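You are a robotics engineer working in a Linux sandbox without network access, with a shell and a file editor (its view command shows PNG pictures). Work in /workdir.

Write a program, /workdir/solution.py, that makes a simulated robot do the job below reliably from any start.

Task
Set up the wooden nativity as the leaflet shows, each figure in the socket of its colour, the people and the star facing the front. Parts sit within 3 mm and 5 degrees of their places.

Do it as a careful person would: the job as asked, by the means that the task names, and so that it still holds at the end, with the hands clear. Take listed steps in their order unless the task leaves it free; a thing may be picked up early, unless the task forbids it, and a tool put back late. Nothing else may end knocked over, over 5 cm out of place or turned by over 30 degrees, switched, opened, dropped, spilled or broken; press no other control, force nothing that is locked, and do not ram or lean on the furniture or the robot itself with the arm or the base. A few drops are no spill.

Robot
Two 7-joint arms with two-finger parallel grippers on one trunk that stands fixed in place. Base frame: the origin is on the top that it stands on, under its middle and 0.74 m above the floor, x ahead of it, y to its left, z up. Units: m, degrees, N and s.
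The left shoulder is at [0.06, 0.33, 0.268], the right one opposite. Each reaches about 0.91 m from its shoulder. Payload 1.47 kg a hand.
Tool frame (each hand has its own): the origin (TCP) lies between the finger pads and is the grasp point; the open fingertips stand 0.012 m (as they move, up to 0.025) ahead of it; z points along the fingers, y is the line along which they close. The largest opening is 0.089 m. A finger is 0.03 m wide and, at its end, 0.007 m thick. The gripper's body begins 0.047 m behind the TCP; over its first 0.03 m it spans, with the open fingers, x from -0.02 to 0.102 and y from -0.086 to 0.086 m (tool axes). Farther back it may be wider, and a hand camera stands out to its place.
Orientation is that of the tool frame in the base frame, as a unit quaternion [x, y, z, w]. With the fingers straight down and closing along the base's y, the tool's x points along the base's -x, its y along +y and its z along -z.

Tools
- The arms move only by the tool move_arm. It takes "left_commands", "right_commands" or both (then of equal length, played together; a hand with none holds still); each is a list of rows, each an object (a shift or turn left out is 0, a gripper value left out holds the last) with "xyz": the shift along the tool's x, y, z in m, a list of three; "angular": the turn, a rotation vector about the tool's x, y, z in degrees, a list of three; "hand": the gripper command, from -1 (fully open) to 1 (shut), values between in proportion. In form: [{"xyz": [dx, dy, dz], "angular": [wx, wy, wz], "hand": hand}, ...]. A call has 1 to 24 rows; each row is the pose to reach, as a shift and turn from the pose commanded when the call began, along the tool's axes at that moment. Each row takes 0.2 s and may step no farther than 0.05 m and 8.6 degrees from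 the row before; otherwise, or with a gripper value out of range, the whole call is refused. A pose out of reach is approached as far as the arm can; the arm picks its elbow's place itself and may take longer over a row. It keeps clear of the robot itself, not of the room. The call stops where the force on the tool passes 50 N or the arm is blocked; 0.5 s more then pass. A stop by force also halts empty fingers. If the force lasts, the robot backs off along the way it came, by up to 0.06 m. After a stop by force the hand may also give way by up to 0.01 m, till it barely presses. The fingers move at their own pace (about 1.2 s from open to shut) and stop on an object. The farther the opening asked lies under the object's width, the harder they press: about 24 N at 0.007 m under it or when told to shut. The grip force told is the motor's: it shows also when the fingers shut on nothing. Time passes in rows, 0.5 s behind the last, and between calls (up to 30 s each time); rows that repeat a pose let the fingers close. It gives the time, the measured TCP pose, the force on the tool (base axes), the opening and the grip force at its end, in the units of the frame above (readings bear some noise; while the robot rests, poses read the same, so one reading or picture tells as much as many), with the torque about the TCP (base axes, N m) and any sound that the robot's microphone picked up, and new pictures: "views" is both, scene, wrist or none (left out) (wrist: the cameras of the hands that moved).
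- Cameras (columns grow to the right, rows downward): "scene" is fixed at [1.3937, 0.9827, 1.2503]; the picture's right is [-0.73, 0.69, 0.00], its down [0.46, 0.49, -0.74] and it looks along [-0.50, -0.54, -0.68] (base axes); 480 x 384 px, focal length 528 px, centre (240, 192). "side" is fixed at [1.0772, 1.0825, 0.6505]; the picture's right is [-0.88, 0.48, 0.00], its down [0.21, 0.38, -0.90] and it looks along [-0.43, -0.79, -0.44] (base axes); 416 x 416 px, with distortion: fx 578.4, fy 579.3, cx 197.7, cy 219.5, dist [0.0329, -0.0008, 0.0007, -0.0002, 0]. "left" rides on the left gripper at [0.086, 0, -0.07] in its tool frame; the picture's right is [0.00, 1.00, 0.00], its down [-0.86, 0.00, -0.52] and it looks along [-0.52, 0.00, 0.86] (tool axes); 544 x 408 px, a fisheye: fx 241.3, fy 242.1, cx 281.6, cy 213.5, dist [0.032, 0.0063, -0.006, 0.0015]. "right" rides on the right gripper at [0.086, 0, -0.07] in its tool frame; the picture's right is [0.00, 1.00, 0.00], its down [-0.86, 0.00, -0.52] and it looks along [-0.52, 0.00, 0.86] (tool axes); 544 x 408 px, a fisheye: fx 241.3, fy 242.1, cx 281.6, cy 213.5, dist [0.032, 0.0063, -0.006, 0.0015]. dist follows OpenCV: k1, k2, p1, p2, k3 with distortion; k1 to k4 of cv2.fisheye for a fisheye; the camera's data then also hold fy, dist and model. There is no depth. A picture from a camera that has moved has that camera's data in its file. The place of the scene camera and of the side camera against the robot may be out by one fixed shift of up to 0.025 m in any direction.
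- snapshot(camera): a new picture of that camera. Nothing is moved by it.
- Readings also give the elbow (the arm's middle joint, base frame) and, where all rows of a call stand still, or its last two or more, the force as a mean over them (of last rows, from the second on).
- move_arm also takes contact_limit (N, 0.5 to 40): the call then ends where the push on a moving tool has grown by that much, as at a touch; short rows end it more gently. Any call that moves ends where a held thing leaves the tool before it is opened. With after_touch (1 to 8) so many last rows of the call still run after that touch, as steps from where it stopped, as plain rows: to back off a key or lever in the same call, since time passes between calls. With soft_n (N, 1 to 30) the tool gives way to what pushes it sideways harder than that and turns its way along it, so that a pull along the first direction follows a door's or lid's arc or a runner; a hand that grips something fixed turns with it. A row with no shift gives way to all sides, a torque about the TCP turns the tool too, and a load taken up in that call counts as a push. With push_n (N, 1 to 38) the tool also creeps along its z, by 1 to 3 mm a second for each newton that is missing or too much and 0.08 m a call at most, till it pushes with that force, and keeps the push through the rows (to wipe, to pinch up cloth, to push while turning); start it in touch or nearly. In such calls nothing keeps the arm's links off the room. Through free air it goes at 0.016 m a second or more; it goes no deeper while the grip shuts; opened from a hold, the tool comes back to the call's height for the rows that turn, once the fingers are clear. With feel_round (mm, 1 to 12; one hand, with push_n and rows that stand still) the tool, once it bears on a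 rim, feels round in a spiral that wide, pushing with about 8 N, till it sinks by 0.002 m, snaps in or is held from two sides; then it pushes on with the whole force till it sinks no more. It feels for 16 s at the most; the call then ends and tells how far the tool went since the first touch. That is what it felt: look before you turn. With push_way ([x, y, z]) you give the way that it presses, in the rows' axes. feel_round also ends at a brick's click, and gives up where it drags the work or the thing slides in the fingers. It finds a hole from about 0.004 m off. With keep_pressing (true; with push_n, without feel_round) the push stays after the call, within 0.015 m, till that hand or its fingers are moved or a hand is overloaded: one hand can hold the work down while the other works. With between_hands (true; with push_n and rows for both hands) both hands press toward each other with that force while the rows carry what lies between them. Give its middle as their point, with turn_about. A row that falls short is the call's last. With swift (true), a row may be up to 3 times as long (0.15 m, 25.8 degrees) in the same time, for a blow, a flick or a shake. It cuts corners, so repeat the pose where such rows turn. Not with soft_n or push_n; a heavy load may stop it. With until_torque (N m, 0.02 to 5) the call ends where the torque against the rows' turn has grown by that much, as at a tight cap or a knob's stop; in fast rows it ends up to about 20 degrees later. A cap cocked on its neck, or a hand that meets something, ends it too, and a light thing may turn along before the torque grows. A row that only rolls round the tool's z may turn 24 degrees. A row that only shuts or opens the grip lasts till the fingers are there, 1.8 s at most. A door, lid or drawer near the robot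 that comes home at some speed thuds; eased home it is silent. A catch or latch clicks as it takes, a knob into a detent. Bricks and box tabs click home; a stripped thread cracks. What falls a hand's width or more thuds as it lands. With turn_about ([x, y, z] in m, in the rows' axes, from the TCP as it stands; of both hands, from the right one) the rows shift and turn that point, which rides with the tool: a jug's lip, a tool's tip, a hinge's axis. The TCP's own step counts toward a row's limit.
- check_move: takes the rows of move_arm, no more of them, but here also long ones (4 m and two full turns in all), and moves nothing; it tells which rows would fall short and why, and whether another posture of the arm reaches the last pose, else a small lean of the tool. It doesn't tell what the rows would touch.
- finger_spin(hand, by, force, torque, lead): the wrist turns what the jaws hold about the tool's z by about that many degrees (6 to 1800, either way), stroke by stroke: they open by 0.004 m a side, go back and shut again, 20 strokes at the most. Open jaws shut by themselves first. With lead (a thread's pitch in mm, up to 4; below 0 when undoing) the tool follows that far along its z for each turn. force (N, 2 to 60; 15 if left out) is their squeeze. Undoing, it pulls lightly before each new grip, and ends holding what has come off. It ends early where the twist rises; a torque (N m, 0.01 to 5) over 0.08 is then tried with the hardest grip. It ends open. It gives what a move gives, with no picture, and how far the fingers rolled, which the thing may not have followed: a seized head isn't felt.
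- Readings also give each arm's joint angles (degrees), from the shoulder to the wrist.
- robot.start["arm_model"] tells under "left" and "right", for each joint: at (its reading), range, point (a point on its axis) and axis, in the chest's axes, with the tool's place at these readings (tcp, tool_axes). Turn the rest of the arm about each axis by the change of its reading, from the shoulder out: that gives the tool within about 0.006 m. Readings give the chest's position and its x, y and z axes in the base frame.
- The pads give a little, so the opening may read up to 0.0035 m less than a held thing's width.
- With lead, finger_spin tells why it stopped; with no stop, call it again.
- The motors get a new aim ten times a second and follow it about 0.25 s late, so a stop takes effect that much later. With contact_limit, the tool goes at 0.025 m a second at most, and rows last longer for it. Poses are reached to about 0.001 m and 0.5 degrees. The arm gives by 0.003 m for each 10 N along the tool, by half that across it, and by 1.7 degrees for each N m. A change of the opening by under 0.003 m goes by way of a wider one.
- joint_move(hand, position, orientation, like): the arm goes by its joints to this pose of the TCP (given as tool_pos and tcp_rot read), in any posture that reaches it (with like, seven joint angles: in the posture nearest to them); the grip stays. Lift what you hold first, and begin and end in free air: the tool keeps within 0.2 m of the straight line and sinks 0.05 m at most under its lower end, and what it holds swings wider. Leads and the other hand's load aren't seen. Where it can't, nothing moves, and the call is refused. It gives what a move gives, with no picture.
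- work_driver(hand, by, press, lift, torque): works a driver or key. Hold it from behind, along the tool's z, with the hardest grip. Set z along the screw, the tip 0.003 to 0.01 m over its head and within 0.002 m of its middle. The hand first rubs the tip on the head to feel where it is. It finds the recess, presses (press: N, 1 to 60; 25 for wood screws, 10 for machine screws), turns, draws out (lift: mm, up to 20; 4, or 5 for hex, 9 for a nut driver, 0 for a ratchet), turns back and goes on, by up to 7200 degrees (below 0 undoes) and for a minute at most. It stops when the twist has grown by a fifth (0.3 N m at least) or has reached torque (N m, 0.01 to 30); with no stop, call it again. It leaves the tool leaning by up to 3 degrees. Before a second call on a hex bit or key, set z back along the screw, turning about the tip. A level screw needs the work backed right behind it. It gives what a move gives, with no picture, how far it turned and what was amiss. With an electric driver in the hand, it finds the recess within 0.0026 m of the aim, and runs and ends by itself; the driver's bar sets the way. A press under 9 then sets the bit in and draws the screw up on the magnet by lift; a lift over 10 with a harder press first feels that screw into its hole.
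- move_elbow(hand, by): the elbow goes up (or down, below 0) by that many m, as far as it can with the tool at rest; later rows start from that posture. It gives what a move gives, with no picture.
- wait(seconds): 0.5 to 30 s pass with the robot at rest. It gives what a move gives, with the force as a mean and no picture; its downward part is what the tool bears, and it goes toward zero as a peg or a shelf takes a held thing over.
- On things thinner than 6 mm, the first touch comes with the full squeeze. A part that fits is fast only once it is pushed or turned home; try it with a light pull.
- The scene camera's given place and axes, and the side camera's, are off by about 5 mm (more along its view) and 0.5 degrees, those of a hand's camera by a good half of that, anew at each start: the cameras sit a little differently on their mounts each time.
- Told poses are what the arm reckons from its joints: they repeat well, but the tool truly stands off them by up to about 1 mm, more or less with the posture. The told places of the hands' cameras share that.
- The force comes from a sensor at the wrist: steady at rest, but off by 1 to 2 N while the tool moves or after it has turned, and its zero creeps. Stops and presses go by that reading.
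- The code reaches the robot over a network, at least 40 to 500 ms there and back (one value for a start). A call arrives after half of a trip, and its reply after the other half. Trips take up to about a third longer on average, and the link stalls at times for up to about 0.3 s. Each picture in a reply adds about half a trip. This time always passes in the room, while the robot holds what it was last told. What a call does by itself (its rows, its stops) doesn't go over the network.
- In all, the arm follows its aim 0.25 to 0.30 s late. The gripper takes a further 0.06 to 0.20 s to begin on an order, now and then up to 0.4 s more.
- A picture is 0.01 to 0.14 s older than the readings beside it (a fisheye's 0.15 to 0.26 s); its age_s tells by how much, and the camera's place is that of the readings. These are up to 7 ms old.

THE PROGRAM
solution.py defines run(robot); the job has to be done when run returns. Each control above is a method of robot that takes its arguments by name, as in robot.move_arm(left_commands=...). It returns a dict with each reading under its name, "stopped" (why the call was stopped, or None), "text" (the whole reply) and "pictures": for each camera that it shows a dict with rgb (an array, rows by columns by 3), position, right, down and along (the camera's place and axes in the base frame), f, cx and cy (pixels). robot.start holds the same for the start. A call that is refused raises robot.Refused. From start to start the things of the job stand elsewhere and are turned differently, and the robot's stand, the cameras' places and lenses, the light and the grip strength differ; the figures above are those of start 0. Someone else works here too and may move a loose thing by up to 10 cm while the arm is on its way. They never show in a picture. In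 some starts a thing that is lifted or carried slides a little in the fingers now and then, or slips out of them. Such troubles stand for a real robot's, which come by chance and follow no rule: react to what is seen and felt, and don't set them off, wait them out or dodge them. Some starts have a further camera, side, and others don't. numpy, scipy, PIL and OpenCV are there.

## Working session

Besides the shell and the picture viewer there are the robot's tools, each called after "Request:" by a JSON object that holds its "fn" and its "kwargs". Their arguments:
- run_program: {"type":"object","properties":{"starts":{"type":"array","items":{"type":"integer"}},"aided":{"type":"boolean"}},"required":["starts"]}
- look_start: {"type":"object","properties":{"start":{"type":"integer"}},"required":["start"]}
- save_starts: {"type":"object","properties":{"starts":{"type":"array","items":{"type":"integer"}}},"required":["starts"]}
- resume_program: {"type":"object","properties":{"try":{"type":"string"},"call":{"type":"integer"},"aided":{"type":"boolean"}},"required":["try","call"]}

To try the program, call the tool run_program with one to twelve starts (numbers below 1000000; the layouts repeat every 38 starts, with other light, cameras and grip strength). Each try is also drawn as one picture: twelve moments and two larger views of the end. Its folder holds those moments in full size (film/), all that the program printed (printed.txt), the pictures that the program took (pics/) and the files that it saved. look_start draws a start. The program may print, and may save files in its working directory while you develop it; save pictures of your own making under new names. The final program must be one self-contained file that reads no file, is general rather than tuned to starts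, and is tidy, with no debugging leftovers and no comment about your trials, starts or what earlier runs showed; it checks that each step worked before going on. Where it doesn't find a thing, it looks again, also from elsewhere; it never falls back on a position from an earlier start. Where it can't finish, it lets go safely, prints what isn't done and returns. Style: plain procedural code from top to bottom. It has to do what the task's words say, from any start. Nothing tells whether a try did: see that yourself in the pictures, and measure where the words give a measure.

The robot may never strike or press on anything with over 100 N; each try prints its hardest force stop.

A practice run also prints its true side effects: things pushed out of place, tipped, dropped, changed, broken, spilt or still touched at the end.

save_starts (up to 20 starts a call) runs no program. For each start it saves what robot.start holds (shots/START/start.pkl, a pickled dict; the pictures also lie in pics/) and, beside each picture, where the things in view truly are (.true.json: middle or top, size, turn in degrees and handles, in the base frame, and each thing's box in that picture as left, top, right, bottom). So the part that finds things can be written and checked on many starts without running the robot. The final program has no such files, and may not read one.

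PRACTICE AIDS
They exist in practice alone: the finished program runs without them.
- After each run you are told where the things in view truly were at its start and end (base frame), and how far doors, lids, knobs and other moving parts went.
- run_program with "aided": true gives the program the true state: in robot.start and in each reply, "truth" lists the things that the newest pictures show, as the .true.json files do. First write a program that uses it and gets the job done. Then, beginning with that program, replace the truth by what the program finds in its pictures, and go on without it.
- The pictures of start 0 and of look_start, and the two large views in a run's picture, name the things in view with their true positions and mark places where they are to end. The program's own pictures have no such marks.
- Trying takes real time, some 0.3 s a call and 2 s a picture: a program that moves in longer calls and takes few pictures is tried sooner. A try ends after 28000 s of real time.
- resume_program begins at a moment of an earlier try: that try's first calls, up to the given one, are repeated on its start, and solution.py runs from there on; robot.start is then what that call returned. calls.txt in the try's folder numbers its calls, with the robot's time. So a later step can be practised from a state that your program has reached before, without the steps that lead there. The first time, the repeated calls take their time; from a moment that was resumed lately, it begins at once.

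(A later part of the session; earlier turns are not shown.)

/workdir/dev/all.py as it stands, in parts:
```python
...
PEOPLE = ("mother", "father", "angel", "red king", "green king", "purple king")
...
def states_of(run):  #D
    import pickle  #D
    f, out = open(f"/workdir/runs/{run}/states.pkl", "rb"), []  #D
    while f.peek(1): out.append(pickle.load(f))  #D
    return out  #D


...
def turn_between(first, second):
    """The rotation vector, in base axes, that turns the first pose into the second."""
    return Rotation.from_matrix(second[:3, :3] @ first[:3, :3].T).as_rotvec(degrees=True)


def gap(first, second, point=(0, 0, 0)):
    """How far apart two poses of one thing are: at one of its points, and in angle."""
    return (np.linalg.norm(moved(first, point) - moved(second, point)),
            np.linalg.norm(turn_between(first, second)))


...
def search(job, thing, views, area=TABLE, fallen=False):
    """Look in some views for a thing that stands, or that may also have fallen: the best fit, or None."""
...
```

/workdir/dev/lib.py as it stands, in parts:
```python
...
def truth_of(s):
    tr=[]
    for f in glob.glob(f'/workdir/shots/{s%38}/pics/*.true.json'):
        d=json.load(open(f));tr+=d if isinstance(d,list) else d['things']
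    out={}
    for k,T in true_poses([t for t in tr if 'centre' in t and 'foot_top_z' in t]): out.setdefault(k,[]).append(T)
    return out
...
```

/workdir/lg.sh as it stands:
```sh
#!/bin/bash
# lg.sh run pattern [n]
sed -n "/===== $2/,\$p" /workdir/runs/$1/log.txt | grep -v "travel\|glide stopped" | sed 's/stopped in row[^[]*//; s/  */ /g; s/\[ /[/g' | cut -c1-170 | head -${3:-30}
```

```bash
cd /workdir && cat src/40_find.py
```

```text
# ---------------------------------------------------------------- finding things

def in_the_way(job, thing):
    """What can hide a thing, as (shape, pose): the other known things, and the hand that holds it."""
    return ([(other.shape, other.pose) for other in job.things.values() if other is not thing and other.pose is not None]
            + [(hand_shape(arm.grip.width), arm.tool) for arm in job.arms.values() if arm.load is thing])


def depth_picture(view, others):
    """For each pixel: the distance to the known thing that it shows, and that thing's number."""
    depths = np.where(view.clear, 2000, 0).astype(np.float32)
    owners = np.full(depths.shape, -1, np.int8)
    for number, (shape, pose) in enumerate(others):
        points = moved(pose, shape.skin.points)
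        pixels = project(view, points)
        seen = look_up(view.clear, pixels)
        is_slab = shape.high[2] < 30 and shape.radius > 150
        if seen.any() and not is_slab:
            distances = np.linalg.norm(points[seen] - view.pose[:3, 3], axis=1)
            spots = np.full(depths.shape, 2000, np.float32)
            np.minimum.at(spots, nearest_pixels(spots, pixels[seen]), distances)
            spread = np.sqrt(shape.skin.area / len(points)) * view.focal[0] / np.median(distances)
            spots = cv2.erode(spots, np.ones((2 * round(0.7 * spread) + 1,) * 2))
            owners[spots < depths] = number
            depths = np.minimum(depths, spots)
    return depths, owners


def colour_clues(shape, view, others):
    """A view with the odds for each of a shape's paints, as against the ground and the known things."""
    shares, used = paint_shares(), np.unique(shape.skin.paints)
    grounds = [number for number in map(PAINTS.index, GROUNDS) if number not in used]
    anything, likes = shares.mean(0)[view.tints] + 1e-6, shares[grounds][:, view.tints]
    nearby = [cv2.blur(share, (61, 61)) + 0.01 for share in likes / (likes.sum(0) + anything)]
    wanted = (0.8 * shares[used] + 0.15 * shares[used].mean(0))[:, view.tints]
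    odds = np.log(0.25 + wanted / ((likes * nearby).sum(0) + 0.6 * anything))
    depths, owners = depth_picture(view, others)
    width = int(90 * view.focal[0] / view.pose[2, 3])
    for paint, picture in zip(used, odds):
        if shape.radius < 92:
            picture -= np.maximum(cv2.blur(picture, (width, width)) + 0.5, 0)
        explained = np.array([paint in other.skin.paints for other, _ in others] + [False])[owners]
        picture[explained & (picture > 0)] = 0
    return Record(view=view, odds=odds, depths=depths, lines=view.lines * (owners < 0))


def colour_score(shape, poses, clues, count):
    """For each pose: how strongly the colours speak for the shape there, and how many pixels it covers."""
    skin, turns = shape.skin, poses[:, :3, :3].swapaxes(1, 2)
    points, normals = skin.points[:count] @ turns + poses[:, None, :3, 3], skin.normals[:count] @ turns
    paints, score, covered = np.unique(skin.paints, return_inverse=True)[1][:count], 0, 0
    for clue in clues:
        rays, pixels = clue.view.pose[:3, 3] - points, nearest_pixels(clue.depths, project(clue.view, points))
        distances = np.sqrt(np.einsum("ijk,ijk->ij", rays, rays))
        areas = np.maximum(np.einsum("ijk,ijk->ij", rays, normals), 0) / distances ** 3
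        areas *= (distances < clue.depths[pixels] - 4) * (clue.view.focal[0] ** 2 * skin.area / len(paints))
        score = score + (areas * clue.odds[(paints, *pixels)]).sum(1)
        covered = covered + areas.sum(1)
    return score, covered


def line_score(shape, poses, clues, count):
    """For each pose: how well the lines in the pictures run along the shape's sharp and painted edges."""
    edges, turns = shape.edges, poses[:, :3, :3].swapaxes(1, 2)
    run = np.cumsum(edges.lengths * (edges.sharp | edges.flat))
    chosen = np.searchsorted(run, (np.arange(count) + 0.5) * run[-1] / count)
    points, ways = edges.points[chosen] @ turns + poses[:, None, :3, 3], edges.ways[chosen] @ turns
    normals, score = [shape.normals[faces] @ turns for faces in edges.faces[chosen].T], 0
    for clue in clues:
        front, back = (np.einsum("ijk,ijk->ij", clue.view.pose[:3, 3] - points, sides) > 0 for sides in normals)
        pixels = project(clue.view, points)
        along = (project(clue.view, points + ways) - pixels) @ (1, 1j) + 1e-6
        lines = (look_up(clue.lines, pixels) * along.conj() / along).real
        score += (lines * abs(along) * (front | back)).sum(1) * run[-1] / count
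    return score


def as_poses(rotations, positions=0):
    poses = np.tile(np.eye(4), (len(rotations), 1, 1))
    poses[:, :3, :3], poses[:, :3, 3] = rotations.as_matrix(), positions
    return poses


def likely_poses(job, thing, clues, area, fallen):
    """A few poses in an area that the pictures speak for: standing ones, or else any at all.

    Guesses begin with one point of the skin at a spot where the views agree on its paint, and the
    best of them are bred for some rounds.
    """
    shape, random, room = thing.shape, job.random, surroundings(job, thing)
    flips = Rotation.create_group("O" if fallen else "C2")
    freedom = np.array([fallen, fallen, 1])

    def levels(spots):
        return np.where(random.random(len(spots)) < 0.5, thing.level, ground(room, spots, rim=0))

    def scores(poses, samples, with_lines):
        return np.concatenate([colour_score(shape, batch, clues, samples)[0]
                               + (3 * line_score(shape, batch, clues, samples) if with_lines else 0)
                               for batch in np.array_split(poses, len(poses) * samples // 15000 + 1)])

    x0, x1, y0, y1 = area
    count = int((x1 - x0) * (y1 - y0) / (2 if fallen else 6)) + 20000
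    anchors = random.integers(0, len(shape.skin.points), count)
    spots = random.uniform((x0, y0, 0), (x1, y1, 0), (count, 3))
    spots[:, 2] = levels(spots) + (random.exponential(25, count) if fallen else shape.skin.points[anchors, 2])
    paints, heat = np.unique(shape.skin.paints, return_inverse=True)[1][anchors], np.zeros(count)
    for clue in clues:
        pixels = nearest_pixels(clue.depths, project(clue.view, spots))
        in_front = np.linalg.norm(spots - clue.view.pose[:3, 3], axis=1) < clue.depths[pixels] - 4
        heat += clue.odds[(paints, *pixels)] * in_front
    hottest = np.argsort(-heat)[:count // 12]
    cells = np.c_[spots[hottest] // (shape.radius / 8), paints[hottest]]
    hottest = np.repeat(hottest[np.sort(np.unique(cells, axis=0, return_index=True)[1])[:500]], 50 if fallen else 15)
    count = len(hottest)
    poses = as_poses(Rotation.from_rotvec(random.uniform(-np.pi, np.pi, (count, 1)) * UP)
                     * Rotation.from_rotvec(random.normal(0, 0.5, (count, 3)) * random.random((count, 1)) * fallen)
                     * flips[random.integers(0, len(flips), count)])
    poses[:, :3, 3] = spots[hottest] - (poses[:, :3, :3] @ shape.skin.points[anchors[hottest], :, None])[..., 0]

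    step, detail = min(shape.radius / 3, 9 + shape.radius / 20), 1 + int(shape.radius / 70)
    pivot = shift(*shape.middle * (1, 1, fallen))
    rounds = [(25, 70, 1), (50, 25, 0.6), (80, 14, 0.35), (120, 9, 0.2), (200, 7, 0.1)]
    for samples, kept, scatter in sorted(rounds * (1 + fallen)) + [(300, 5, 0)]:
        poses, best = poses[np.argsort(-scores(poses, samples * detail, scatter < 1))] @ pivot, []
        while len(poses) and len(best) < kept * (1 + fallen):
            best.append(poses[0])
            poses = poses[(np.linalg.norm(poses[:, :3, 3] - poses[0, :3, 3], axis=1) > step)
                          | (np.linalg.norm(poses[:, :3, :3] - poses[0, :3, :3], axis=(1, 2)) > 1.2)]
        children = np.repeat(best, 24, axis=0)
        turns, shifts = random.normal(0, scatter, (2, len(children), 3))
        turns = Rotation.from_rotvec(turns * freedom * 25 / detail / (1 + fallen), degrees=True)
        children[:, :3, :3] = turns.as_matrix() @ children[:, :3, :3]
        children[:, :3, 3] += shifts * step * ((0.45, 0.45, 0.45) if fallen else (0.7, 0.7, 0))
        children[::5] = children[::5] @ as_poses(flips[random.integers(1, len(flips), len(children[::5]))])
        if not fallen:
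            children[::3, 2, 3] = levels(children[::3, :3, 3])
        poses = np.r_[best, children] @ inverse(pivot)
    return poses[:len(best)]


def turn_to_marks(thing, pose, views, others):
    """Turn a thing about its axis to where its painted marks show; also tell how plainly they do."""
    shape, edges = thing.shape, thing.shape.edges
    points, faces = edges.points[edges.flat], edges.faces[edges.flat, 0]
    outward = np.cross(edges.ways[edges.flat], shape.normals[faces])
    outward *= np.sign(((points - shape.corners[faces].mean(1)) * outward).sum(1))[:, None]
    expected = unit(np.log(LIT[edges.paints[edges.flat, 0]] / LIT[edges.paints[edges.flat, 1]]))
    yaws = np.arange(0, 360, 2 if thing.kind in PEOPLE else 180)
    poses = np.array([pose @ turn(z=yaw) for yaw in yaws])
    turns, scores = poses[:, :3, :3].swapaxes(1, 2), np.zeros(len(poses))
    inner, outer = ((points + aside * outward) @ turns + pose[:3, 3] for aside in (-1.1, 1.6))
    for view in views:
        rays, pixels = view.pose[:3, 3] - inner, project(view, inner)
        distances = np.linalg.norm(rays, axis=2)
        weights = np.maximum((rays * (shape.normals[faces] @ turns)).sum(2) / distances - 0.2, 0)
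        weights *= (distances < look_up(depth_picture(view, others)[0], pixels)) * (view.focal[0] / distances) ** 2
        contrast = np.log((sample(view.light, pixels) + 0.005) / (sample(view.light, project(view, outer)) + 0.005))
        scores += (weights * (np.tanh(2 * (contrast * expected).sum(2)) - 0.2)) @ edges.lengths[edges.flat]
    best = scores.argmax()
    return poses[best], scores[best] - scores[abs((yaws - yaws[best] + 180) % 360 - 180) > 35].max()


def is_fallen(pose):
    return tilt(pose) > 6


def refit(job, thing, pose, views, reaches=(5, 3), seated=False):
    """Fit a thing that stands or lies somewhere; plain tells how surely the views show its front."""
    others, plain, frame = in_the_way(job, thing), np.inf, None
    nearest = min(gap(view.pose, pose)[0] for view in views)
    views = [view for view in views if gap(view.pose, pose)[0] < max(1.6 * nearest, 380) + thing.shape.radius]
    play = (0.5, 0.5, 1.5, 1, 1, 8) if seated else (3, 3, 0, 0, 0, 8)
    if tilt(pose) > 1.5 and not seated:
        play, frame = (3, 3, 3 if len(views) > 1 else 0.2, 4, 4, 8), shift(*moved(pose, thing.shape.middle))
    found = fit(thing.shape, pose, views, play, others, frame, reaches)
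    if thing.kind in MARKED:
        turned, plain = turn_to_marks(thing, found.pose, views, others)
        found = fit(thing.shape, turned, views, play, others, frame, (3,))
    found.plain = plain
    return found


def without_leaflet(job, view):
    """A view with the leaflet blanked out, as its print shows all the parts."""
    leaflet = job.things["leaflet"]
    return Record(**{**vars(view), "clear": view.clear & (depth_picture(view, [(leaflet.shape, leaflet.pose)])[1] < 0)})


def search(job, thing, views, area=TABLE, fallen=False):
    """Look in some views for a thing that stands, or that may also have fallen: the best fit, or None."""
    shape, room, views = thing.shape, surroundings(job, thing), [without_leaflet(job, view) for view in views]
    clues = [colour_clues(shape, view, in_the_way(job, thing)) for view in views]

    def judged(pose):
        found = refit(job, thing, pose, views)
        (score,), (covered,) = colour_score(shape, found.pose[None], clues, 1500)
        cloud = moved(found.pose, shape.cloud)
        found.colour = score / (covered + 30)
        gaps, heights = room.tree.query(cloud)[0], cloud[:, 2] - ground(room, cloud)
        apart = (gaps < 4).mean() < (0.9 if thing.kind in ("baby", "gable") else 0.25)
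        at_rest = cloud[:, 2].min() > -5 and min(gaps.min(), abs(heights).min(), cloud[:, 2].min() - thing.level) < 8
        enough = 0.33 if found.colour > 1.6 and not is_fallen(found.pose) else max(0.4, 0.3 - found.colour)
        found.sound = apart and at_rest and found.count > 60 and found.support > enough
        found.merit = (score + 8 * (found.support - 0.25) * found.count) * found.support
        return found

    def best_of(fits):
        return max(fits, key=lambda found: (found.sound, found.merit))

    fits = [judged(pose) for pose in [*likely_poses(job, thing, clues, area, False), thing.pose] if pose is not None]
    pose = best_of(fits).pose
    ray = sum(unit(view.pose[:3, 3] - pose[:3, 3]) / gap(view.pose, pose)[0] ** 3 for view in views)
    fits += [judged(shift(*ray / ray[2] * (level - pose[2, 3])) @ pose)
             for level in (thing.level, float(ground(room, pose[:3, 3], rim=0)))]
    best = best_of(fits + [judged(pose @ about(shape.middle, 180 * UP))])
    if fallen:
        free = best_of(map(judged, likely_poses(job, thing, clues, area, True)))
        free = best_of([judged(free.pose @ about(shape.middle, flip)) for flip in 180 * np.eye(4, 3)])
        note(job, "  free", free.pose[:3, 3], tilt(free.pose), free.support, free.merit, "| standing", best.support, best.merit)  #D
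        if thing.kind == "roof" and tilt(free.pose) > 90:
            free = judged(free.pose @ about(shape.middle, (0, 180, 0)))
        if np.radians(tilt(free.pose)) * shape.radius < 2.5:
            free = judged(shift(*free.pose[:3, 3]) @ turn(z=heading(free.pose[:3, 0])))
        if not best.sound or (free.sound and free.merit > best.merit and free.support > best.support + 0.04):
            best = free
    job.last = best  #D
    note(job, "search", thing.name, best.pose[:3, 3], heading(best.pose[:3, 0]), tilt(best.pose), "sup", best.support, best.count, "col", best.colour, "plain", best.plain)  #D
    return best if best.sound else None


def pattern(light, clear, blurs):
    """How much lighter or darker than its surroundings each pixel is, between -1 and 1."""
    shade, clear = np.log(light.sum(2) + 0.01), clear.astype(np.float32)
    fine, coarse = (gaussian_filter(shade * clear, blur) / (gaussian_filter(clear, blur) + 1e-6) for blur in blurs)
    return np.tanh(6 * (fine - coarse)) * clear


def search_plinth(views, yaws=np.arange(0, 360, 1.5), least=0.3):
    """Find the plinth, roughly: where its sockets match the dark spots in a plan of the table; or None."""
    step, (x0, x1, y0, y1) = 3, TABLE
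    spots = np.moveaxis(np.mgrid[x0:x1:step, y0:y1:step, 20:21], 0, -1)[:, :, 0]
    plans = [(sample(view.light, project(view, spots)), look_up(view.clear, project(view, spots))) for view in views]
    plan = sum(pattern(*plan, (0.7, 4)) for plan in plans) / (sum(clear for _, clear in plans) + 0.5)

    def match(yaw):
        sockets = np.zeros((129, 129))
        for outline in sockets_of_plinth():
            corners = (outline @ turn(z=yaw)[:2, :2].T)[:, ::-1] / step + 64
            cv2.fillConvexPoly(sockets, corners.round().astype(np.int32), 1)
        sockets = gaussian_filter(sockets, 3) - sockets
        scores = cv2.filter2D(plan, -1, sockets / abs(sockets).sum(), borderType=cv2.BORDER_CONSTANT)
        return scores.max(), shift(*spots.reshape(-1, 3)[scores.argmax(), :2]) @ turn(z=yaw)

    score, pose = max(map(match, yaws), key=lambda guess: guess[0])
    search_plinth.info = score  #D
    return pose if score > least else None


def search_leaflet(shape, left_views, right_views):
    """Find the leaflet, which the arms have to clear: the slope on whose print both hands agree."""
    for view in left_views + right_views:
        view.pattern = pattern(view.light, view.clear, (2.5, 8))
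    sheet = moved(turn(x=-LEAFLET_LEAN), np.mgrid[-440:441:10, :1, 20:270:10].T[:, 0])

    def agreement(x, yaw):
        pose = shift(x) @ turn(z=yaw)
        left, right = (np.mean([sample(view.pattern, project(view, moved(pose, sheet))) for view in views], 0)
                       for views in (left_views, right_views))
        along = np.convolve((left * right).mean(0), np.ones(42) / 42, "same")
        return along.max(), pose @ shift(sheet[0, along.argmax(), 0])

    score, pose = max((agreement(x, yaw) for x in range(140, 460, 5) for yaw in range(44, 137, 2)),
                      key=lambda guess: guess[0])
    fits = [fit(shape, pose @ shift(aside), left_views + right_views, (6, 1, 0, 0, 0, 1), frame=pose)
            for aside in range(-42, 43, 7)]
    search_leaflet.info = score, pose, [f.support for f in fits]  #D
    return max(fits, key=lambda found: found.support).pose if score > 0.06 else None
```

```bash
cd /workdir && python3 - <<'E'
import glob,re,numpy as np,collections
D=collections.defaultdict(list)
for f in sorted(glob.glob('runs/02[3-8]*/log.txt')):
    L=open(f).read().split('\n')
    for i,l in enumerate(L):
        m=re.search(r'  off ([a-z ]+) ([\d.]+) ([\d.]+)',l)
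        if m and float(m[2])<3 and ' see ' in L[i-1]:
            s=re.findall(r'\[([^\]]*)\]',L[i-1])[1].split()
            D[m[1]].append(round(float(s[2]),1))
for k,v in D.items():
    if 'post' not in k: print(k,np.round(np.mean(v),1),np.round(np.std(v),1),[x for x in v if abs(x)>2], len(v))
E
```

```text
manger -0.0 0.3 [] 24
baby 0.3 1.3 [2.8, 2.5, 4.8] 25
mother 0.9 2.1 [5.4, 2.9, 4.9, 2.1, 8.0] 29
father 2.5 40.4 [2.5, -155.2, 10.8, 2.1, 3.9, 3.7, 3.2, 4.0, 3.9, 2.2, 12.6, 8.0, 176.4] 34
ox 0.5 0.4 [] 25
donkey 0.3 0.4 [] 25
wall -0.2 0.1 [] 24
left fence -0.1 0.3 [] 25
right fence -0.2 0.5 [] 25
roof -0.5 0.3 [] 21
gable 0.0 0.2 [] 21
star -1.4 2.1 [-3.1, -2.8, -2.8, -4.0, -5.0, -3.9, -3.1, -4.1, -6.3, -3.6] 26
llama -0.2 0.4 [] 25
angel 0.8 2.6 [-2.4, 3.4, 12.4, 2.5, 3.4] 28
red king 0.6 8.0 [2.3, -5.2, -4.6, -5.7, 2.8, -2.4, 41.5, -2.1] 29
green king 0.1 0.8 [] 25
purple king -0.3 2.0 [-4.3, -8.4] 27
```

```bash
cd /workdir && cat > dev/yw.py <<'E'
exec(open('/workdir/dev/lib.py').read())
import re,collections
D=collections.defaultdict(list)
for d in sorted(glob.glob('/workdir/runs/02[3578]*')):
    run=d.split('/')[-1];s=int(run.split('start')[1]);S=states_of(run);T=truth_of(s);L=open(d+'/log.txt').read().split('\n')
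    for name in PEOPLE:
        ii=[i for i,x in enumerate(S) if x['tag'].startswith('off '+name)]
        if not ii or name not in T: continue
        p=S[ii[0]]['poses'][name];t=T[name][0]
        if gap(p,t)[0]>5: continue
        pl=[float(re.search(r'plain (\S+)',l)[1]) for l in L if f'see {name}' in l and float(l.split()[0])<=S[ii[0]]['time']]
        D[name].append((round(turn_between(t,p)[2],1),round(max(pl)),s))
for k,v in D.items(): print(k,np.round(np.median([x[0] for x in v]),1),np.round(np.std([x[0] for x in v if abs(x[0])<10]),1),[(float(a),b,c) for a,b,c in v if abs(a)>2],len(v))
E
timeout 500 python3 dev/yw.py; for r in runs/02[5-8]*; do grep -B1 -A0 "  off \(mother\|father\|angel\|[a-z]* king\) [0-2]\.[0-9]* \([3-9]\|[1-9][0-9]*[0-9]\)\." $r/log.txt | grep see | sed "s/  */ /g; s|^|$r|"; done
```

```text
runs/025_start167 325.5 see father [0.86 1.58 0.01] [ -0.56 -0.12 -155.21] sup 0.79 200 plain 10.12 rival 0.35
runs/025_start167 388.0 see father [ 0.42 -0.66 -0.08] [-0.46 0.04 10.8 ] sup 0.76 195 plain 42.18 rival 0.75
runs/025_start1711033.3 see purple king [ 0.49 -0.14 1.08] [ 0. 0.14 -4.34] sup 0.74 212 plain 41.54 rival 0.5
runs/025_start174 942.3 see red king [ 0.69 -0.55 0.77] [ 0.17 -0.61 -5.21] sup 0.59 189 plain 23.97 rival 0.37
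runs/025_start174 981.5 see red king [ 0.5 -0.48 1.22] [ 0.19 -0.51 -4.62] sup 0.6 189 plain 25.02 rival 0.37
runs/025_start1741020.1 see red king [ 0.57 -0.52 1.22] [ 0.16 -0.18 -5.71] sup 0.6 183 plain 24.01 rival 0.37
runs/025_start175 316.2 see mother [-1.18 -0.29 -0.36] [0.15 0.03 4.86] sup 0.78 268 plain 67.62 rival 0.74
runs/025_start175 330.7 see mother [-0.35 0. -0.05] [ 0.04 0.26 -0.77] sup 0.75 234 plain 48.55 rival 0.4
runs/025_start201 273.2 see father [-1.08 -0.28 -0.31] [0.13 0.47 3.93] sup 0.8 206 plain 44.59 rival 0.39
runs/025_start201 306.1 see father [-1.18 -0.3 -0.41] [0.14 0.22 3.67] sup 0.82 209 plain 42.73 rival 0.38
runs/025_start201 338.8 see father [-1.16 0.06 -0.21] [0.27 0.38 3.2 ] sup 0.78 209 plain 42.88 rival 0.37
runs/025_start201 371.8 see father [-0.96 0.14 -0.37] [0.18 0.48 4.02] sup 0.81 205 plain 43.1 rival 0.4
runs/025_start201 404.3 see father [-1.05 -0.01 -0.39] [0.22 0.13 3.91] sup 0.81 206 plain 42.47 rival 0.41
runs/025_start2011003.7 see red king [ 0.69 -0.25 0.86] [ 0.12 -0.11 41.49] sup 0.59 194 plain 11.01 rival 0.42
runs/027_start176 339.2 see father [0.28 0.79 0.22] [ 0.44 -0.37 12.62] sup 0.77 203 plain 41.34 rival 0.74
runs/027_start2081088.4 see purple king [ 0.38 -0.6 0.88] [ 0.05 0.47 -8.43] sup 0.77 210 plain 36.52 rival 0.75
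runs/027_start212 934.6 see angel [-0.77 0.27 -0.42] [-0.32 -0.25 3.37] sup 0.73 200 plain inf rival 0.56
runs/028_start183 490.5 see father [ 0.82 0.64 -0.15] [ 0.62 -0.1 8. ] sup 0.83 233 plain 62.28 rival 0.83
runs/028_start186 266.0 see mother [-1.01 0.31 -0.21] [0.29 0.31 8.02] sup 0.82 264 plain 68.31 rival 0.81
runs/028_start1861053.6 see angel [-0.9 -0.07 -0.25] [ 0.26 0.14 12.38] sup 0.7 243 plain inf rival 0.42
runs/028_start187 355.0 see father [ 1.08 -0.95 0.23] [ -0.15 0.22 176.44] sup 0.77 186 plain 12.98 rival 0.36
runs/028_start188 860.1 see angel [-0.58 -0.19 0.14] [0.12 0.52 3.35] sup 0.68 237 plain inf rival 0.27Traceback (most recent call last):
  File "/workdir/dev/yw.py", line 12, in <module>
    D[name].append((round(turn_between(t,p)[2],1),round(max(pl)),s))
                                                        ~~~^^^^
ValueError: max() iterable argument is empty
```

```bash
cd /workdir && sed -i "s/<=S\[ii\[0\]\]\['time'\]\]/<=S[ii[0]]['time']+.1]/; s/round(max(pl))/round(min(max(pl),99))/" dev/yw.py && timeout 500 python3 dev/yw.py; cat src/30_vision.py | sed -n 60,247p
```

```text
    rgb = np.asarray(picture["rgb"], np.float32) * np.float32(gains) / 255
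    view = Record(picture=picture, told=told, pose=told @ mount, rgb=rgb, light=cv2.GaussianBlur(rgb ** 2.2, (0, 0), 0.6),
                  focal=np.array([picture["f"], picture["fy"]]), dist=np.array(picture["dist"]),
                  centre=np.array([picture["cx"], picture["cy"]]) - 0.5)
    rows, columns = np.indices(rgb.shape[:2])
    clear = np.hypot(columns - view.centre[0], rows - view.centre[1]) < 1.11 * view.focal[0]
    clear = np.pad(clear[4:-4, 4:-4], 4).astype(np.uint8)
    steps = np.array(list(itertools.product(np.linspace(-1, 1, 5), repeat=3)))
    for middle, half in zip(*hand_boxes(opening)):
        if abs(middle[0]) < 10:
            outline = project(view, moved(view.pose @ inverse(CAMERA), middle + half * steps))
            outline = cv2.convexHull(outline.astype(np.int32))
            cv2.fillConvexPoly(clear, outline, 0)
    view.clear = cv2.erode(clear, np.ones((5, 5), np.uint8)) > 0
    view.tints = tint_numbers(rgb)
    down, right = np.gradient(np.log(view.light + 0.01), axis=(0, 1))
    ways = (down - 1j * right) ** 2  # Squared, so that a line has one value whichever way it runs.
    view.lines = gaussian_filter(view.clear * ways.sum(2) / (abs(ways).sum(2) + 0.03), 0.8)
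    return view


def hidden(eye, points, triangles, slack=0.6):
    """Which points have one of the triangles between themselves and the eye."""
    rays, spokes = (points - eye).astype(np.float32), (triangles - eye).astype(np.float32)
    walls = np.cross(spokes[:, [1, 2, 0]], spokes[:, [2, 0, 1]])
    volumes = (walls[:, 0] * spokes[:, 0]).sum(1)
    walls = walls[volumes < -1e-3] / volumes[volumes < -1e-3, None, None]
    u, v, w = (rays @ walls[:, i].T for i in range(3))
    beyond = 1 + slack / np.linalg.norm(rays, axis=1, keepdims=True)
    return ((u > 0) & (v > 0) & (w > 0) & (u + v + w > beyond)).any(1)


def in_sight(view, shape, pose, points, others):
    """Which of a shape's points the camera sees; others are (shape, pose) that may be in the way."""
    eye, world = view.pose[:3, 3], moved(pose, points)
    seen = look_up(view.clear, project(view, world))
    for other, place in [(shape, pose)] + list(others):
        middle = moved(place, other.middle) - eye
        near = seen & (np.linalg.norm(np.cross(unit(world - eye), middle), axis=1) < other.radius)
        if near.any():
            back = inverse(place)
            seen[near] = ~hidden(moved(back, eye), moved(back, world[near]), other.solid)
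    return seen


def expected_edges(view, shape, pose, others):
    """Points on the outlines, creases and painted borders that a view should show."""
    edges, eye = shape.edges, moved(inverse(pose), view.pose[:3, 3])
    facing = (unit(eye - shape.corners[:, 0]) * shape.normals).sum(1)[edges.faces]
    outline = (facing[:, 0] * facing[:, 1] < 0) & ~edges.flat
    painted = edges.paints[:, 0] != edges.paints[:, 1]
    chosen = np.flatnonzero(outline | ((facing.min(1) > 0.2) & (painted | edges.sharp)))
    rays = edges.points[chosen] - eye
    spans = np.linalg.norm(np.cross(edges.ways[chosen], rays), axis=1) / (rays ** 2).sum(1)
    run = np.cumsum(spans * edges.lengths[chosen] * view.focal[0])
    chosen = chosen[np.unique(run // max(2.0, run.max(initial=0) / 700), return_index=True)[1]]
    chosen = chosen[in_sight(view, shape, pose, edges.points[chosen], others)]
    points, ways = edges.points[chosen], edges.ways[chosen]
    near_side = facing[chosen].argmax(1)
    outward = unit(np.cross(ways, points - eye))
    inner = shape.corners[edges.faces[chosen, near_side]].mean(1) - points
    outward *= -np.sign((outward * inner).sum(1))[:, None]
    past = eye + (points + 0.7 * outward - eye) * 3
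    free = outline[chosen] & ~hidden(eye, past, shape.solid)
    return Record(points=points, ways=ways, outward=outward, free=free,
                  inside=edges.paints[chosen, near_side], flat=edges.flat[chosen],
                  outside=np.where(painted[chosen] & ~outline[chosen],
                                   edges.paints[chosen, 1 - near_side], -1),
                  weights=np.where(free | painted[chosen], 1.0, 0.35))


def find_edges(view, pose, edges, reach):
    """Note, across each expected edge, where the picture has edges and how well they suit it."""
    edges.pixels = project(view, moved(pose, edges.points))
    along = unit(project(view, moved(pose, edges.points + 0.1 * edges.ways)) - edges.pixels)
    outward = project(view, moved(pose, edges.points + 0.1 * edges.outward)) - edges.pixels
    edges.across = unit(outward - along * (outward * along).sum(1, keepdims=True))
    steps = np.arange(-reach - 1, reach + 1.1, 0.5)
    line = edges.pixels[:, None] + edges.across[:, None] * steps[:, None]
    light = sum(sample(view.light, line + along[:, None] * aside) for aside in (-1, 0, 1)) / 3
    rise = light[:, 2:] - light[:, :-2]
    slope = np.linalg.norm(rise / np.sqrt(light.mean(1, keepdims=True) + 0.01), axis=2)
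    before, here, after = slope[:, :-2], slope[:, 1:-1], slope[:, 2:]
    peak = (here > before) & (here >= after)
    edges.offsets = steps[2:-2] + peak * 0.25 * (after - before) / np.maximum(
        2 * here - before - after, 1e-9)
    change = (rise / (light[:, 2:] + light[:, :-2] + 0.012))[:, 1:-1]
    contrast = (change ** 2).sum(2)
    edges.merits = peak * contrast / (contrast + 0.1 ** 2) * look_up(view.clear, line[:, 2:-2])

    inside, outside = LIT[edges.inside], LIT[edges.outside]
    agreement = (unit(change) * unit((outside - inside) / (outside + inside))[:, None]).sum(2)
    known = (edges.outside >= 0) & (edges.inside != PAINTS.index("hole"))
    edges.merits[known] *= np.clip(0.3 + agreement[known], 0.02, 1)


def match_edges(view, pose, edges, blur):
    """For each edge: how many pixels off the likeliest picture edge lies, and how sure that is."""
    now = ((project(view, moved(pose, edges.points)) - edges.pixels) * edges.across).sum(1)
    misses = edges.offsets - now[:, None]
    votes = edges.merits ** 2 * np.exp(-0.5 * (misses / blur) ** 2)
    total = votes.sum(1) + 1e-9
    return (votes * misses).sum(1) / total, total / (total + 0.1)


def nudged(pose, frame, change):
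    """A pose after a small shift and turn (six numbers) along and about the axes of a frame."""
    return frame @ shift(*change[:3]) @ turn(*change[3:]) @ inverse(frame) @ pose


def edge_slopes(view, pose, edges, frame):
    """How far each edge moves across itself, in pixels, for each of the six numbers of a nudge."""
    world = moved(pose, edges.points)
    pixels = project(view, world[:, None] + np.r_[np.zeros((1, 3)), np.eye(3) * 0.01])
    pull = ((pixels[:, 1:] - pixels[:, :1]) * edges.across[:, None]).sum(2) * 100
    lever = np.radians(np.cross(world - frame[:3, 3], pull))
    return np.c_[pull @ frame[:3, :3], lever @ frame[:3, :3]]


def fit(shape, pose, views, play, others=(), frame=None, reaches=(6, 3)):
    """Fit a shape's edges to the views.

    play is how far the pose may be off, along and about the axes of the frame (by default the
    base's axes at the shape's origin).  The result has the pose, the share of the edges that the
    pictures bear out, their number, and the doubt that is left in the six numbers.
    """
    frame = shift(*pose[:3, 3]) if frame is None else frame
    stiffness = np.diag(1 / np.maximum(play, 1e-4) ** 2)
    start, change, sights, normal = pose, np.zeros(6), [], stiffness
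    for reach in reaches:
        sights = [(view, expected_edges(view, shape, pose, others)) for view in views]
        sights = [(view, edges) for view, edges in sights if len(edges.points) > 5]
        for view, edges in sights:
            find_edges(view, pose, edges, reach)
            edges.slopes = edge_slopes(view, pose, edges, frame)
        for blur in np.repeat(np.geomspace(reach / 2, max(reach / 6, 0.55), 3), 2):
            normal, pull = stiffness.copy(), -stiffness @ change
            for view, edges in sights:
                misses, trust = match_edges(view, pose, edges, blur)
                weighted = edges.slopes.T * trust * edges.weights / max(blur, 1) ** 2
                normal += weighted @ edges.slopes
                pull += weighted @ misses
            change += np.linalg.solve(normal, pull)
            pose = nudged(start, frame, change)
    borne_out = count = 0.0
    for view, edges in sights:
        edges.misses, edges.trust = match_edges(view, pose, edges, 0.5)
        borne_out += edges.trust @ edges.weights
        count += edges.weights.sum()
    return Record(pose=pose, support=borne_out / (count + 5), count=count, sights=sights,
                  change=change, doubt=np.linalg.inv(normal))


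def calibrate(arm, plinth, views, others):
    """Find how a hand's camera sits on its mount, and its colour cast, from its views of the plinth."""
    def as_pose(numbers):
        return shift(*numbers[:3]) @ turn(*numbers[3:])

    def misses(numbers):
        place = plinth.pose @ shift(*numbers[6:8]) @ turn(z=numbers[8])
        rows = [numbers[:6] / (5, 5, 5, 1, 1, 1)]
        for view, found, weight in sightings:
            pose = view.told @ as_pose(numbers[:6]) @ inverse(view.pose) @ found.pose
            rows.append(weight @ np.r_[pose[:3, 3] - place[:3, 3], turn_between(place, pose)])
        return np.concatenate(rows)

    wobble = np.diag([0.3, 0.3, 0.3, 0.08, 0.08, 0.08]) ** 2
    starts = [search_plinth([view], heading(plinth.pose[:3, 0]) + np.arange(-3, 4)) for view in views]
    for reaches in ((10, 5, 3), (5, 3)):
        fits = [fit(plinth.shape, plinth.pose if start is None else start, [view], (3, 3, 3, 0.4, 0.4, 0.6),
                    others, reaches=reaches) for view, start in zip(views, starts)]
        sightings = [(view, found, np.linalg.cholesky(np.linalg.inv(found.doubt + wobble)).T)
                     for view, found in zip(views, fits) if found.support > 0.45 and found.count > 250]
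        numbers = least_squares(misses, np.zeros(9), loss="soft_l1", f_scale=2).x
        arm.mount = as_pose(numbers[:6])
        arm.rest = misses(numbers)[6:].reshape(-1, 6), [round(f.support, 2) for f in fits], numbers  #D
        plinth.pose = plinth.pose @ shift(*numbers[6:8]) @ turn(z=numbers[8])
        for view in views:
            view.pose = view.told @ arm.mount
        starts = [plinth.pose] * len(views)
    top = moved(plinth.pose, plinth.shape.skin.points[plinth.shape.skin.normals[:, 2] > 0.5] * (0.9, 0.9, 1))
    colours = np.concatenate([look_up(view.rgb, project(view, top))[look_up(view.clear, project(view, top))]
                              for view in views])
    lit = np.array_split(colours[np.argsort(colours[:, 1])], 20)[17:19]
    arm.gains = LIT_PLINTH / np.concatenate(lit).mean(0)
    return len(sightings)

Traceback (most recent call last):
  File "/workdir/dev/yw.py", line 12, in <module>
    D[name].append((round(turn_between(t,p)[2],1),round(min(max(pl),99)),s))
                                                            ~~~^^^^
ValueError: max() iterable argument is empty
```

```bash
cd /workdir && sed -i "s/max(pl),99/max(pl,default=0),99/" dev/yw.py && timeout 500 python3 dev/yw.py; grep -n "def person" -A42 src/20_shapes.py
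```

```text
mother -0.2 0.3 [] 25
father 0.1 0.8 [(135.0, 4, 167), (126.0, 5, 176), (-176.8, 3, 187)] 25
angel -0.8 0.5 [] 25
red king 0.3 0.4 [(-41.3, 4, 201)] 25
green king -0.2 0.3 [] 24
purple king -0.1 0.4 [] 25
174:def person(robe, trim, extras):
175-    body = lathe([(0, 0), (11.4, 0), (12.1, 0.8), (12.1, 14.6), (12.1, 16.2), (12.1, 19.3),
176-                  (12.1, 21), (12.1, 34.2), (10, 42), (6, 46.3), (0, 46.3)],
177-                 [robe] * 3 + [trim, "black", trim] + [robe] * 4)
178-    eyes = [on_round(ring(x, 55.3, 1.1, 6), 9.2, "black", "skin") for x in (-3.3, 3.3)]
179-    bib = [(0, 23), (2.1, 23.9), (3, 26), (2.3, 28.4), (4.5, 33.7), (0, 33.71)]
180-    bib += [(-x, z) for x, z in bib[-2:0:-1]]
181-    return make_shape([body, ball(9, (0, 0, 54), "skin"), on_round(bib, 12.3, "skin", robe)]
182-                      + eyes + extras)
183-
184-
185-def king(robe, trim):
186-    crown = [(0, 58.5), (7.5, 58.5), (9.8, 68), (0, 68)]
187-    return person(robe, trim, [lathe(crown, "gold", sides=8)])
188-
189-
190-def angel():
191-    wing = board([(3, 26), (17, 31), (19, 51), (3, 42.5)], 11, 13.5, "gold")
192-    halo = lathe([(0, 62.5), (8.3, 62.5), (8.3, 64.8), (0, 64.8)], "gold")
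193-    return person("white", "gold", [wing, mirrored(wing, (-1, 1, 1)), halo])
194-
195-
196-def animal(back, eye, paint, facing):
197-    legs = [(-18, 12), (-11, 12), (-10, 23), (5, 23), (6, 12), (13, 12)]
198-    marks = [on_front(oblong(-11.6, 3.4, 25.4, 36.9), -7, "red", paint),
199-             on_front(oblong(-11.6, 3.4, 31.6, 33.7), -7 - LIFT, "gold", "red"),
200-             on_front(ring(*eye, 1, 6), -7, "black", paint)]
201-    solids = [block(-21, 21, -9, 9, 0, 12, "green"), board(legs + back, -7, 7, paint)]
202-    solids += marks + [mirrored(mark, (1, -1, 1)) for mark in marks]
203-    return make_shape(solids if facing > 0 else [mirrored(s, (-1, 1, 1)) for s in solids])
204-
205-
206-def manger():
207-    rims = [block(x, x + 2.8, -19, 19, 24, 29, "brown") for x in (-12, 9.2)]
208-    rims += [block(-9.2, 9.2, y, y + 2.8, 24, 29, "brown") for y in (-19, 16.2)]
209-    return make_shape(rims + [block(-12, 12, -19, 19, 0, 24, "brown"),
210-                              on_top(oblong(-9.2, 9.2, -16.2, 16.2), 24, "hay", "brown")])
211-
212-
213-def baby():
214-    quarter = np.linspace(0, np.pi / 2, 4)
215-    profile = [(max(4 * np.sin(a), 0.1), 4 - 4 * np.cos(a)) for a in quarter]
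216-    profile = [(0, 0)] + profile + [(radius, 14.3 - z) for radius, z in profile[::-1]] + [(0, 14.3)]
```

```bash
cd /workdir && for a in "028_start186:mother" "028_start186:angel" "028_start183:father" "027_start208:purple king" "027_start212:angel" "030_start180:green king"; do ./lg.sh ${a%%:*} "${a##*:} 0" 19 | grep "held\|insert\|wigg\|plan\|see \|shut" | cut -c1-150; echo; done
```

```text
 226.4 see mother [0.27 0.14 -0. ] [-0. 0. -1.] sup 0.73 242 plain 47.07 rival 0.41
 226.4 plan left final 24.2 [0. -0. 42.91] [-0. 0. -1.] [-0.87 -0.5 0. ] 18 4.442621 [0. 2.4]
 233.1 see mother [-0.65 0.04 -0. ] [0. -0. 129.78] sup 0.61 187 plain 0.16 rival 0.33
 239.0 shut 23.2 -0.07 0.41 [0. 0.2 0.2]
 246.0 held [0.25 -0.69 -0.04 0. -0.31 -0.78] 0.77 177 | slid [0.11 -0.71 0.16] [0. -0.73 -1.41] 0.76 1
 251.2 held [-0.02 -0.53 -0.08 0. -0.37 -0.38] 0.76 175 | slid [0.08 -0.54 -0.17] [0. -0.6 -1. ] 0.76 1
 255.2 insert 0 [0.11 0.02 0.05] [-0. 0.02 0.02] [-0.3 0.2 1.7]
 266.0 see mother [-1.01 0.31 -0.21] [0.29 0.31 8.02] sup 0.82 264 plain 68.31 rival 0.81
 266.0 plan right final 24.2 [0. 0. 42.91] [0. -0. -1.] [1. 0. 0.] 2 1.3403313 [0. 0.]
 272.4 see mother [1.12 -0.49 0.15] [-0.36 0.14 -67. ] sup 0.54 170 plain 0.06 rival 0.28

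 861.7 plan left final 24.2 [0. -8. 47.91] [-0. 0. -1.] [-0. -1. 0.] 283 7.208625 [0. 2.59]
 868.1 see angel [-0.12 0.16 -0. ] [0. -0. 1.48] sup 0.69 230 plain inf rival 0.45
 873.7 shut 23.2 -0.02 0.81 [0. 0.1 0.4]
 879.9 TROUBLE angel stopped (left hand): the held thing left the tool; the commanded pose is now the measured one
 888.5 see angel [1.8 -4.66 -0. ] [-0. 0. -6.33] sup 0.1 196 plain inf rival 0.12

 395.4 see father [0.57 -0.2 -0. ] [0. 0. -0.58] sup 0.76 90 plain 5.4 rival 0.61
 402.6 see father [0.23 -0.18 -0. ] [-0. 0. -5.95] sup 0.82 194 plain 0.57 rival 0.42
 412.7 see father [-0.97 0.82 -0. ] [0. -0. 125.81] sup 0.8 196 plain 4.34 rival 0.57
 421.2 see father [0.53 -1.03 -0. ] [-0. 0. -164.76] sup 0.81 194 plain 4.75 rival 0.46
 428.8 see father [-0.79 0.81 -0. ] [0. -0. 83.19] sup 0.83 189 plain 0.17 rival 0.39
 438.8 see father [0.52 0.16 -0. ] [-0. -0. -58.24] sup 0.77 189 plain 0.19 rival 0.43
 438.8 plan left final 24.2 [0. 0. 42.91] [-0. -0. -1.] [0.97 -0.26 0. ] 12 3.3767116 [0.07 0.68]
 446.9 see father [0.13 -0.2 -0. ] [-0. 0. -51.97] sup 0.68 156 plain 0.84 rival 0.42
 454.2 shut 23.2 -0.56 0.11 [-0.5 0. 0.3]
 462.8 held [-1.3 0.72 -0.18 -0. -0.21 0.22] 0.77 176 | slid [-0.69 0.68 -1.03] [-0.09 0.19 -1.41] 0.78 1
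 468.4 held [-1.25 0.88 -0.14 -0. -0.18 -1.01] 0.73 172 | slid [-0.64 0.89 -0.97] [-0. 0.14 -0.4 ] 0.75 1
 472.4 insert 0 [0.5 -0.48 10.6 ] [0.09 -0.33 0.06] [-0.2 0.9 0.2]
 476.2 wiggled [0.37 -0.46 -0.21] [0.26 -0.01 0.17] [-2. 1.5 3.4]

1047.5 see purple king [-1.27 -0.05 0. ] [0. -0. 1.75] sup 0.71 243 plain 35.48 rival 0.41
1047.5 plan left final 24.2 [0. -0. 42.91] [-0. 0. -1.] [-0.97 -0.26 0. ] 2 2.6066794 [0. 1.88]
1056.1 see purple king [1.1 0.55 0. ] [-0. -0. 48.17] sup 0.53 175 plain 3.22 rival 0.35
1062.5 shut 23.1 0.35 0.21 [0.6 -0.2 0.1]
1068.8 held [0.05 -0.71 0.01 -0.01 -0.01 0.06] 0.67 162 | slid [-0.6 -0.69 0.88] [-0.25 0.02 3.61] 0.7 1
1074.6 held [0.18 -0.67 0.02 -0. 0.01 -2. ] 0.66 157 | slid [-0.28 -0.64 0.73] [-0. 0.8 2.82] 0.68 1
1079.1 insert 0 [-0.09 -0.13 0.08] [0.17 -0.03 -0.04] [-0.2 0.4 0.3]
1088.4 see purple king [0.38 -0.6 0.88] [0.05 0.47 -8.43] sup 0.77 210 plain 36.52 rival 0.75
1088.4 plan left final 24.2 [0. 0. 42.91] [-0. -0. -1.] [0.87 -0.5 0. ] 11 1.173992 [0.28 0. ]
1096.0 see purple king [0.01 -0.24 -0.58] [0.37 -0.86 4.86] sup 0.53 163 plain 0.18 rival 0.38

 883.5 plan left final 24.2 [0. -8. 47.91] [-0. 0. -1.] [-0. -1. 0.] 239 6.765933 [0. 2.6]
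 893.4 see angel [-0.25 0.17 0. ] [-0. -0. 1.34] sup 0.7 224 plain inf rival 0.43
 900.0 shut 23.2 0.55 -0.29 [0. 0.1 0.5]
 909.5 held [0.02 0.07 -0.02 -0.01 -0.16 0.19] 0.59 226 | slid [-0.05 0.1 0.09] [-0.01 -0.51 0.14] 0.63 1
 914.8 held [0.17 0.24 -0.04 -0.01 -0.25 0.24] 0.62 223 | slid [0.41 0.21 -0.26] [-0.02 -0.51 0.25] 0.62 1
 918.6 insert 0 [0.13 0.15 10.42] [0.45 -0.17 -0.4 ] [-0.7 0.4 0. ]
 922.2 wiggled [-0.54 -0.24 0.04] [-0.01 -0.05 -0.4 ] [-3.1 0.8 3.4]
 934.6 see angel [-0.77 0.27 -0.42] [-0.32 -0.25 3.37] sup 0.73 200 plain inf rival 0.56
 934.6 plan right final 24.2 [-0. -12.88 45.16] [-0. 0.26 -0.97] [-0. -0.97 -0.26] 397 6.4397593 [0.33 1.39]
 943.3 see angel [0.1 -0.31 -0.07] [0.53 0.55 0.22] sup 0.73 227 plain inf rival 0.51

 517.3 see green king [-0.1 -0.43 0. ] [0. -0. -1.78] sup 0.75 241 plain 42.63 rival 0.46
 517.3 plan left final 24.2 [-0. -0. 42.91] [0. 0. -1.] [-1. 0. 0.] 2 1.5673642 [0. 0.]
 525.3 see green king [0.58 1.2 0. ] [-0. -0. 38.98] sup 0.71 173 plain 1.07 rival 0.49
 531.3 shut 23.9 -0.42 -0.39 [0.1 0. 0. ]
 538.3 held [0.13 -0.14 0.04 0. 0.02 -1.65] 0.74 188 | slid [-0.33 -0.13 0.62] [0. -0.03 -2.75] 0.76 1
 543.8 held [0.03 0.01 0.05 0.01 0.08 0.18] 0.76 183 | slid [-0.89 0.01 1.19] [0.02 -0.11 -0.12] 0.79 1
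 548.0 insert 0 [-0.02 0.22 -0.33] [-0.08 0.02 0.05] [0.4 1.2 0.7]
 557.5 see green king [0.15 0.02 1.1 ] [0.02 -0.04 3.02] sup 0.8 201 plain 24.36 rival 0.51
 557.5 plan left final 24.2 [-0. -0. 42.91] [0. 0. -1.] [-1. 0. 0.] 2 1.4332037 [0. 0.]
 564.8 see green king [-0.55 -0.89 0.46] [0.12 0.14 38.3 ] sup 0.63 150 plain 1.59 rival 0.47
```

```bash
cd /workdir && cat > dev/yw2.py <<'E'
import glob,re,numpy as np,collections
D=collections.defaultdict(list)
for f in sorted(glob.glob('runs/02[3-9]*/log.txt')+glob.glob('runs/03*/log.txt')):
    L=open(f).read().split('\n');cur=None
    for i,l in enumerate(L):
        if '  plan' in l:
            cur=None
            if 'final 24.2' in l:
                v=[np.array(x.split(),float) for x in re.findall(r'\[([^\]]*)\]',l)];y=np.cross(v[1],v[2]);cur=[round(np.degrees(np.arctan2(y[1],y[0]))/15)*15%90]
        if cur and 'TROUBLE' in l: cur=None
        if cur and '  shut' in l: cur.append(float(l.split()[2]))
        if cur and len(cur)>1 and 'wiggled' in l: cur.append('w')
        if cur and len(cur)>1 and '  see ' in l:
            D[cur[0]].append((l.split()[2][:3],round(float(re.findall(r'\[([^\]]*)\]',l)[1].split()[2]),1),*cur[1:]));cur=None
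for k in sorted(D): print(k,len(D[k]),' '.join('%s:%s/%s%s'%(a,b,c,'w'*len(d)) for a,b,c,*d in D[k] if k or abs(b)>2 or c>23.5))
E
python3 dev/yw2.py
```

```text
0 49 pur:0.1/23.9w ang:-0.6/25.5 red:-0.6/24.1 mot:-0.2/24.0 red:0.4/23.6 ang:-2.4/23.1 pur:1.6/24.1 ang:0.2/25.5 red:2.8/23.9 pur:-1.7/23.9 mot:2.1/24.1 red:-2.4/23.8 red:-2.0/23.6 ang:0.3/23.6 pur:0.8/24.0 ang:3.4/23.2w pur:0.7/24.0 ang:-0.8/25.5 fat:-0.8/24.1 fat:-1.1/24.1 red:-2.1/24.1 mot:0.3/24.0 fat:-0.2/24.0 ang:12.4/23.2ww ang:2.5/23.2ww red:0.6/23.6 ang:3.4/23.2w gre:3.0/23.9 gre:-0.4/23.9ww
15 19 pur:0.3/23.2 pur:0.1/23.2 fat:0.5/23.6 fat:0.6/23.1 pur:0.4/23.1 pur:-4.3/23.1w red:-5.2/23.1 red:-4.6/23.1 red:-5.7/23.1 pur:-1.7/23.1 pur:0.1/23.2w pur:0.2/23.3 pur:0.5/23.1w pur:-8.4/23.1 pur:0.1/23.2 pur:0.2/23.1 pur:0.1/23.2 pur:-0.6/23.2 pur:0.0/23.1
30 48 mot:-0.3/23.6 fat:0.6/23.2 gre:0.6/23.6 mot:1.6/23.2 red:-1.5/23.6 gre:-0.7/23.6 mot:0.4/23.2w fat:-0.4/23.6 gre:0.2/23.6 mot:0.7/23.3 fat:1.0/23.3w pur:1.4/23.3 mot:5.4/23.2 red:-0.9/23.6 gre:0.7/23.6 mot:-0.2/23.1 gre:-0.5/23.7 fat:1.6/23.1w red:1.3/23.8 fat:2.0/23.7 mot:4.9/23.1 fat:3.9/23.2 mot:-0.1/23.3 fat:-1.9/23.5 red:-1.0/23.5w gre:1.1/23.5 gre:0.4/23.7w mot:0.4/23.2w fat:0.5/23.2w gre:-0.3/23.6 gre:0.4/23.5w mot:1.5/23.2 fat:-0.3/23.6 red:-1.8/23.6 gre:-0.1/23.6w mot:1.6/23.2 mot:0.9/23.0w mot:0.4/23.1 fat:1.1/23.1 mot:8.0/23.2 gre:-0.3/23.6w mot:-0.0/23.2 gre:-0.6/23.6 mot:0.6/23.2 fat:0.0/23.5w mot:0.1/23.1 fat:0.3/23.1 fat:-0.0/23.2
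45 19 pur:1.4/23.9 gre:1.0/24.1 gre:-0.0/24.0 pur:-0.0/23.9 gre:-1.4/24.1w gre:-1.6/23.9 gre:-1.4/24.1 gre:0.1/23.9 gre:-0.1/24.1 fat:0.0/24.0 red:-0.5/23.9w red:0.5/24.1 gre:-0.3/24.1 gre:-0.2/24.1 pur:0.5/24.1 gre:1.0/24.1 red:0.1/24.1 gre:1.1/24.1 gre:1.1/24.0w
60 23 red:-1.8/23.2 red:-1.0/23.2www fat:2.5/23.6 mot:-0.6/23.2 red:2.3/23.1 mot:-0.8/23.8 mot:2.9/23.7 mot:-1.4/23.2 red:41.5/23.2w fat:1.3/23.7 red:0.3/23.3 mot:-1.0/23.1 mot:-0.3/23.2 fat:1.0/23.7 red:-1.6/23.2w mot:-0.4/23.1 pur:-0.1/23.5w gre:1.3/23.2w mot:-0.5/23.2 red:-0.9/23.0ww red:0.9/23.2w pur:-0.5/23.2 red:-0.6/23.1
75 16 fat:0.6/23.2 fat:173.9/23.7 fat:10.8/23.7 fat:2.1/23.1 fat:3.7/23.2 fat:3.2/23.2 fat:4.0/23.2 fat:3.9/23.2 fat:2.2/23.2 fat:149.3/23.7 red:0.3/22.8 pur:1.0/23.2 fat:8.0/23.2w pur:1.0/23.2 fat:140.9/23.6 fat:1.1/23.2
```

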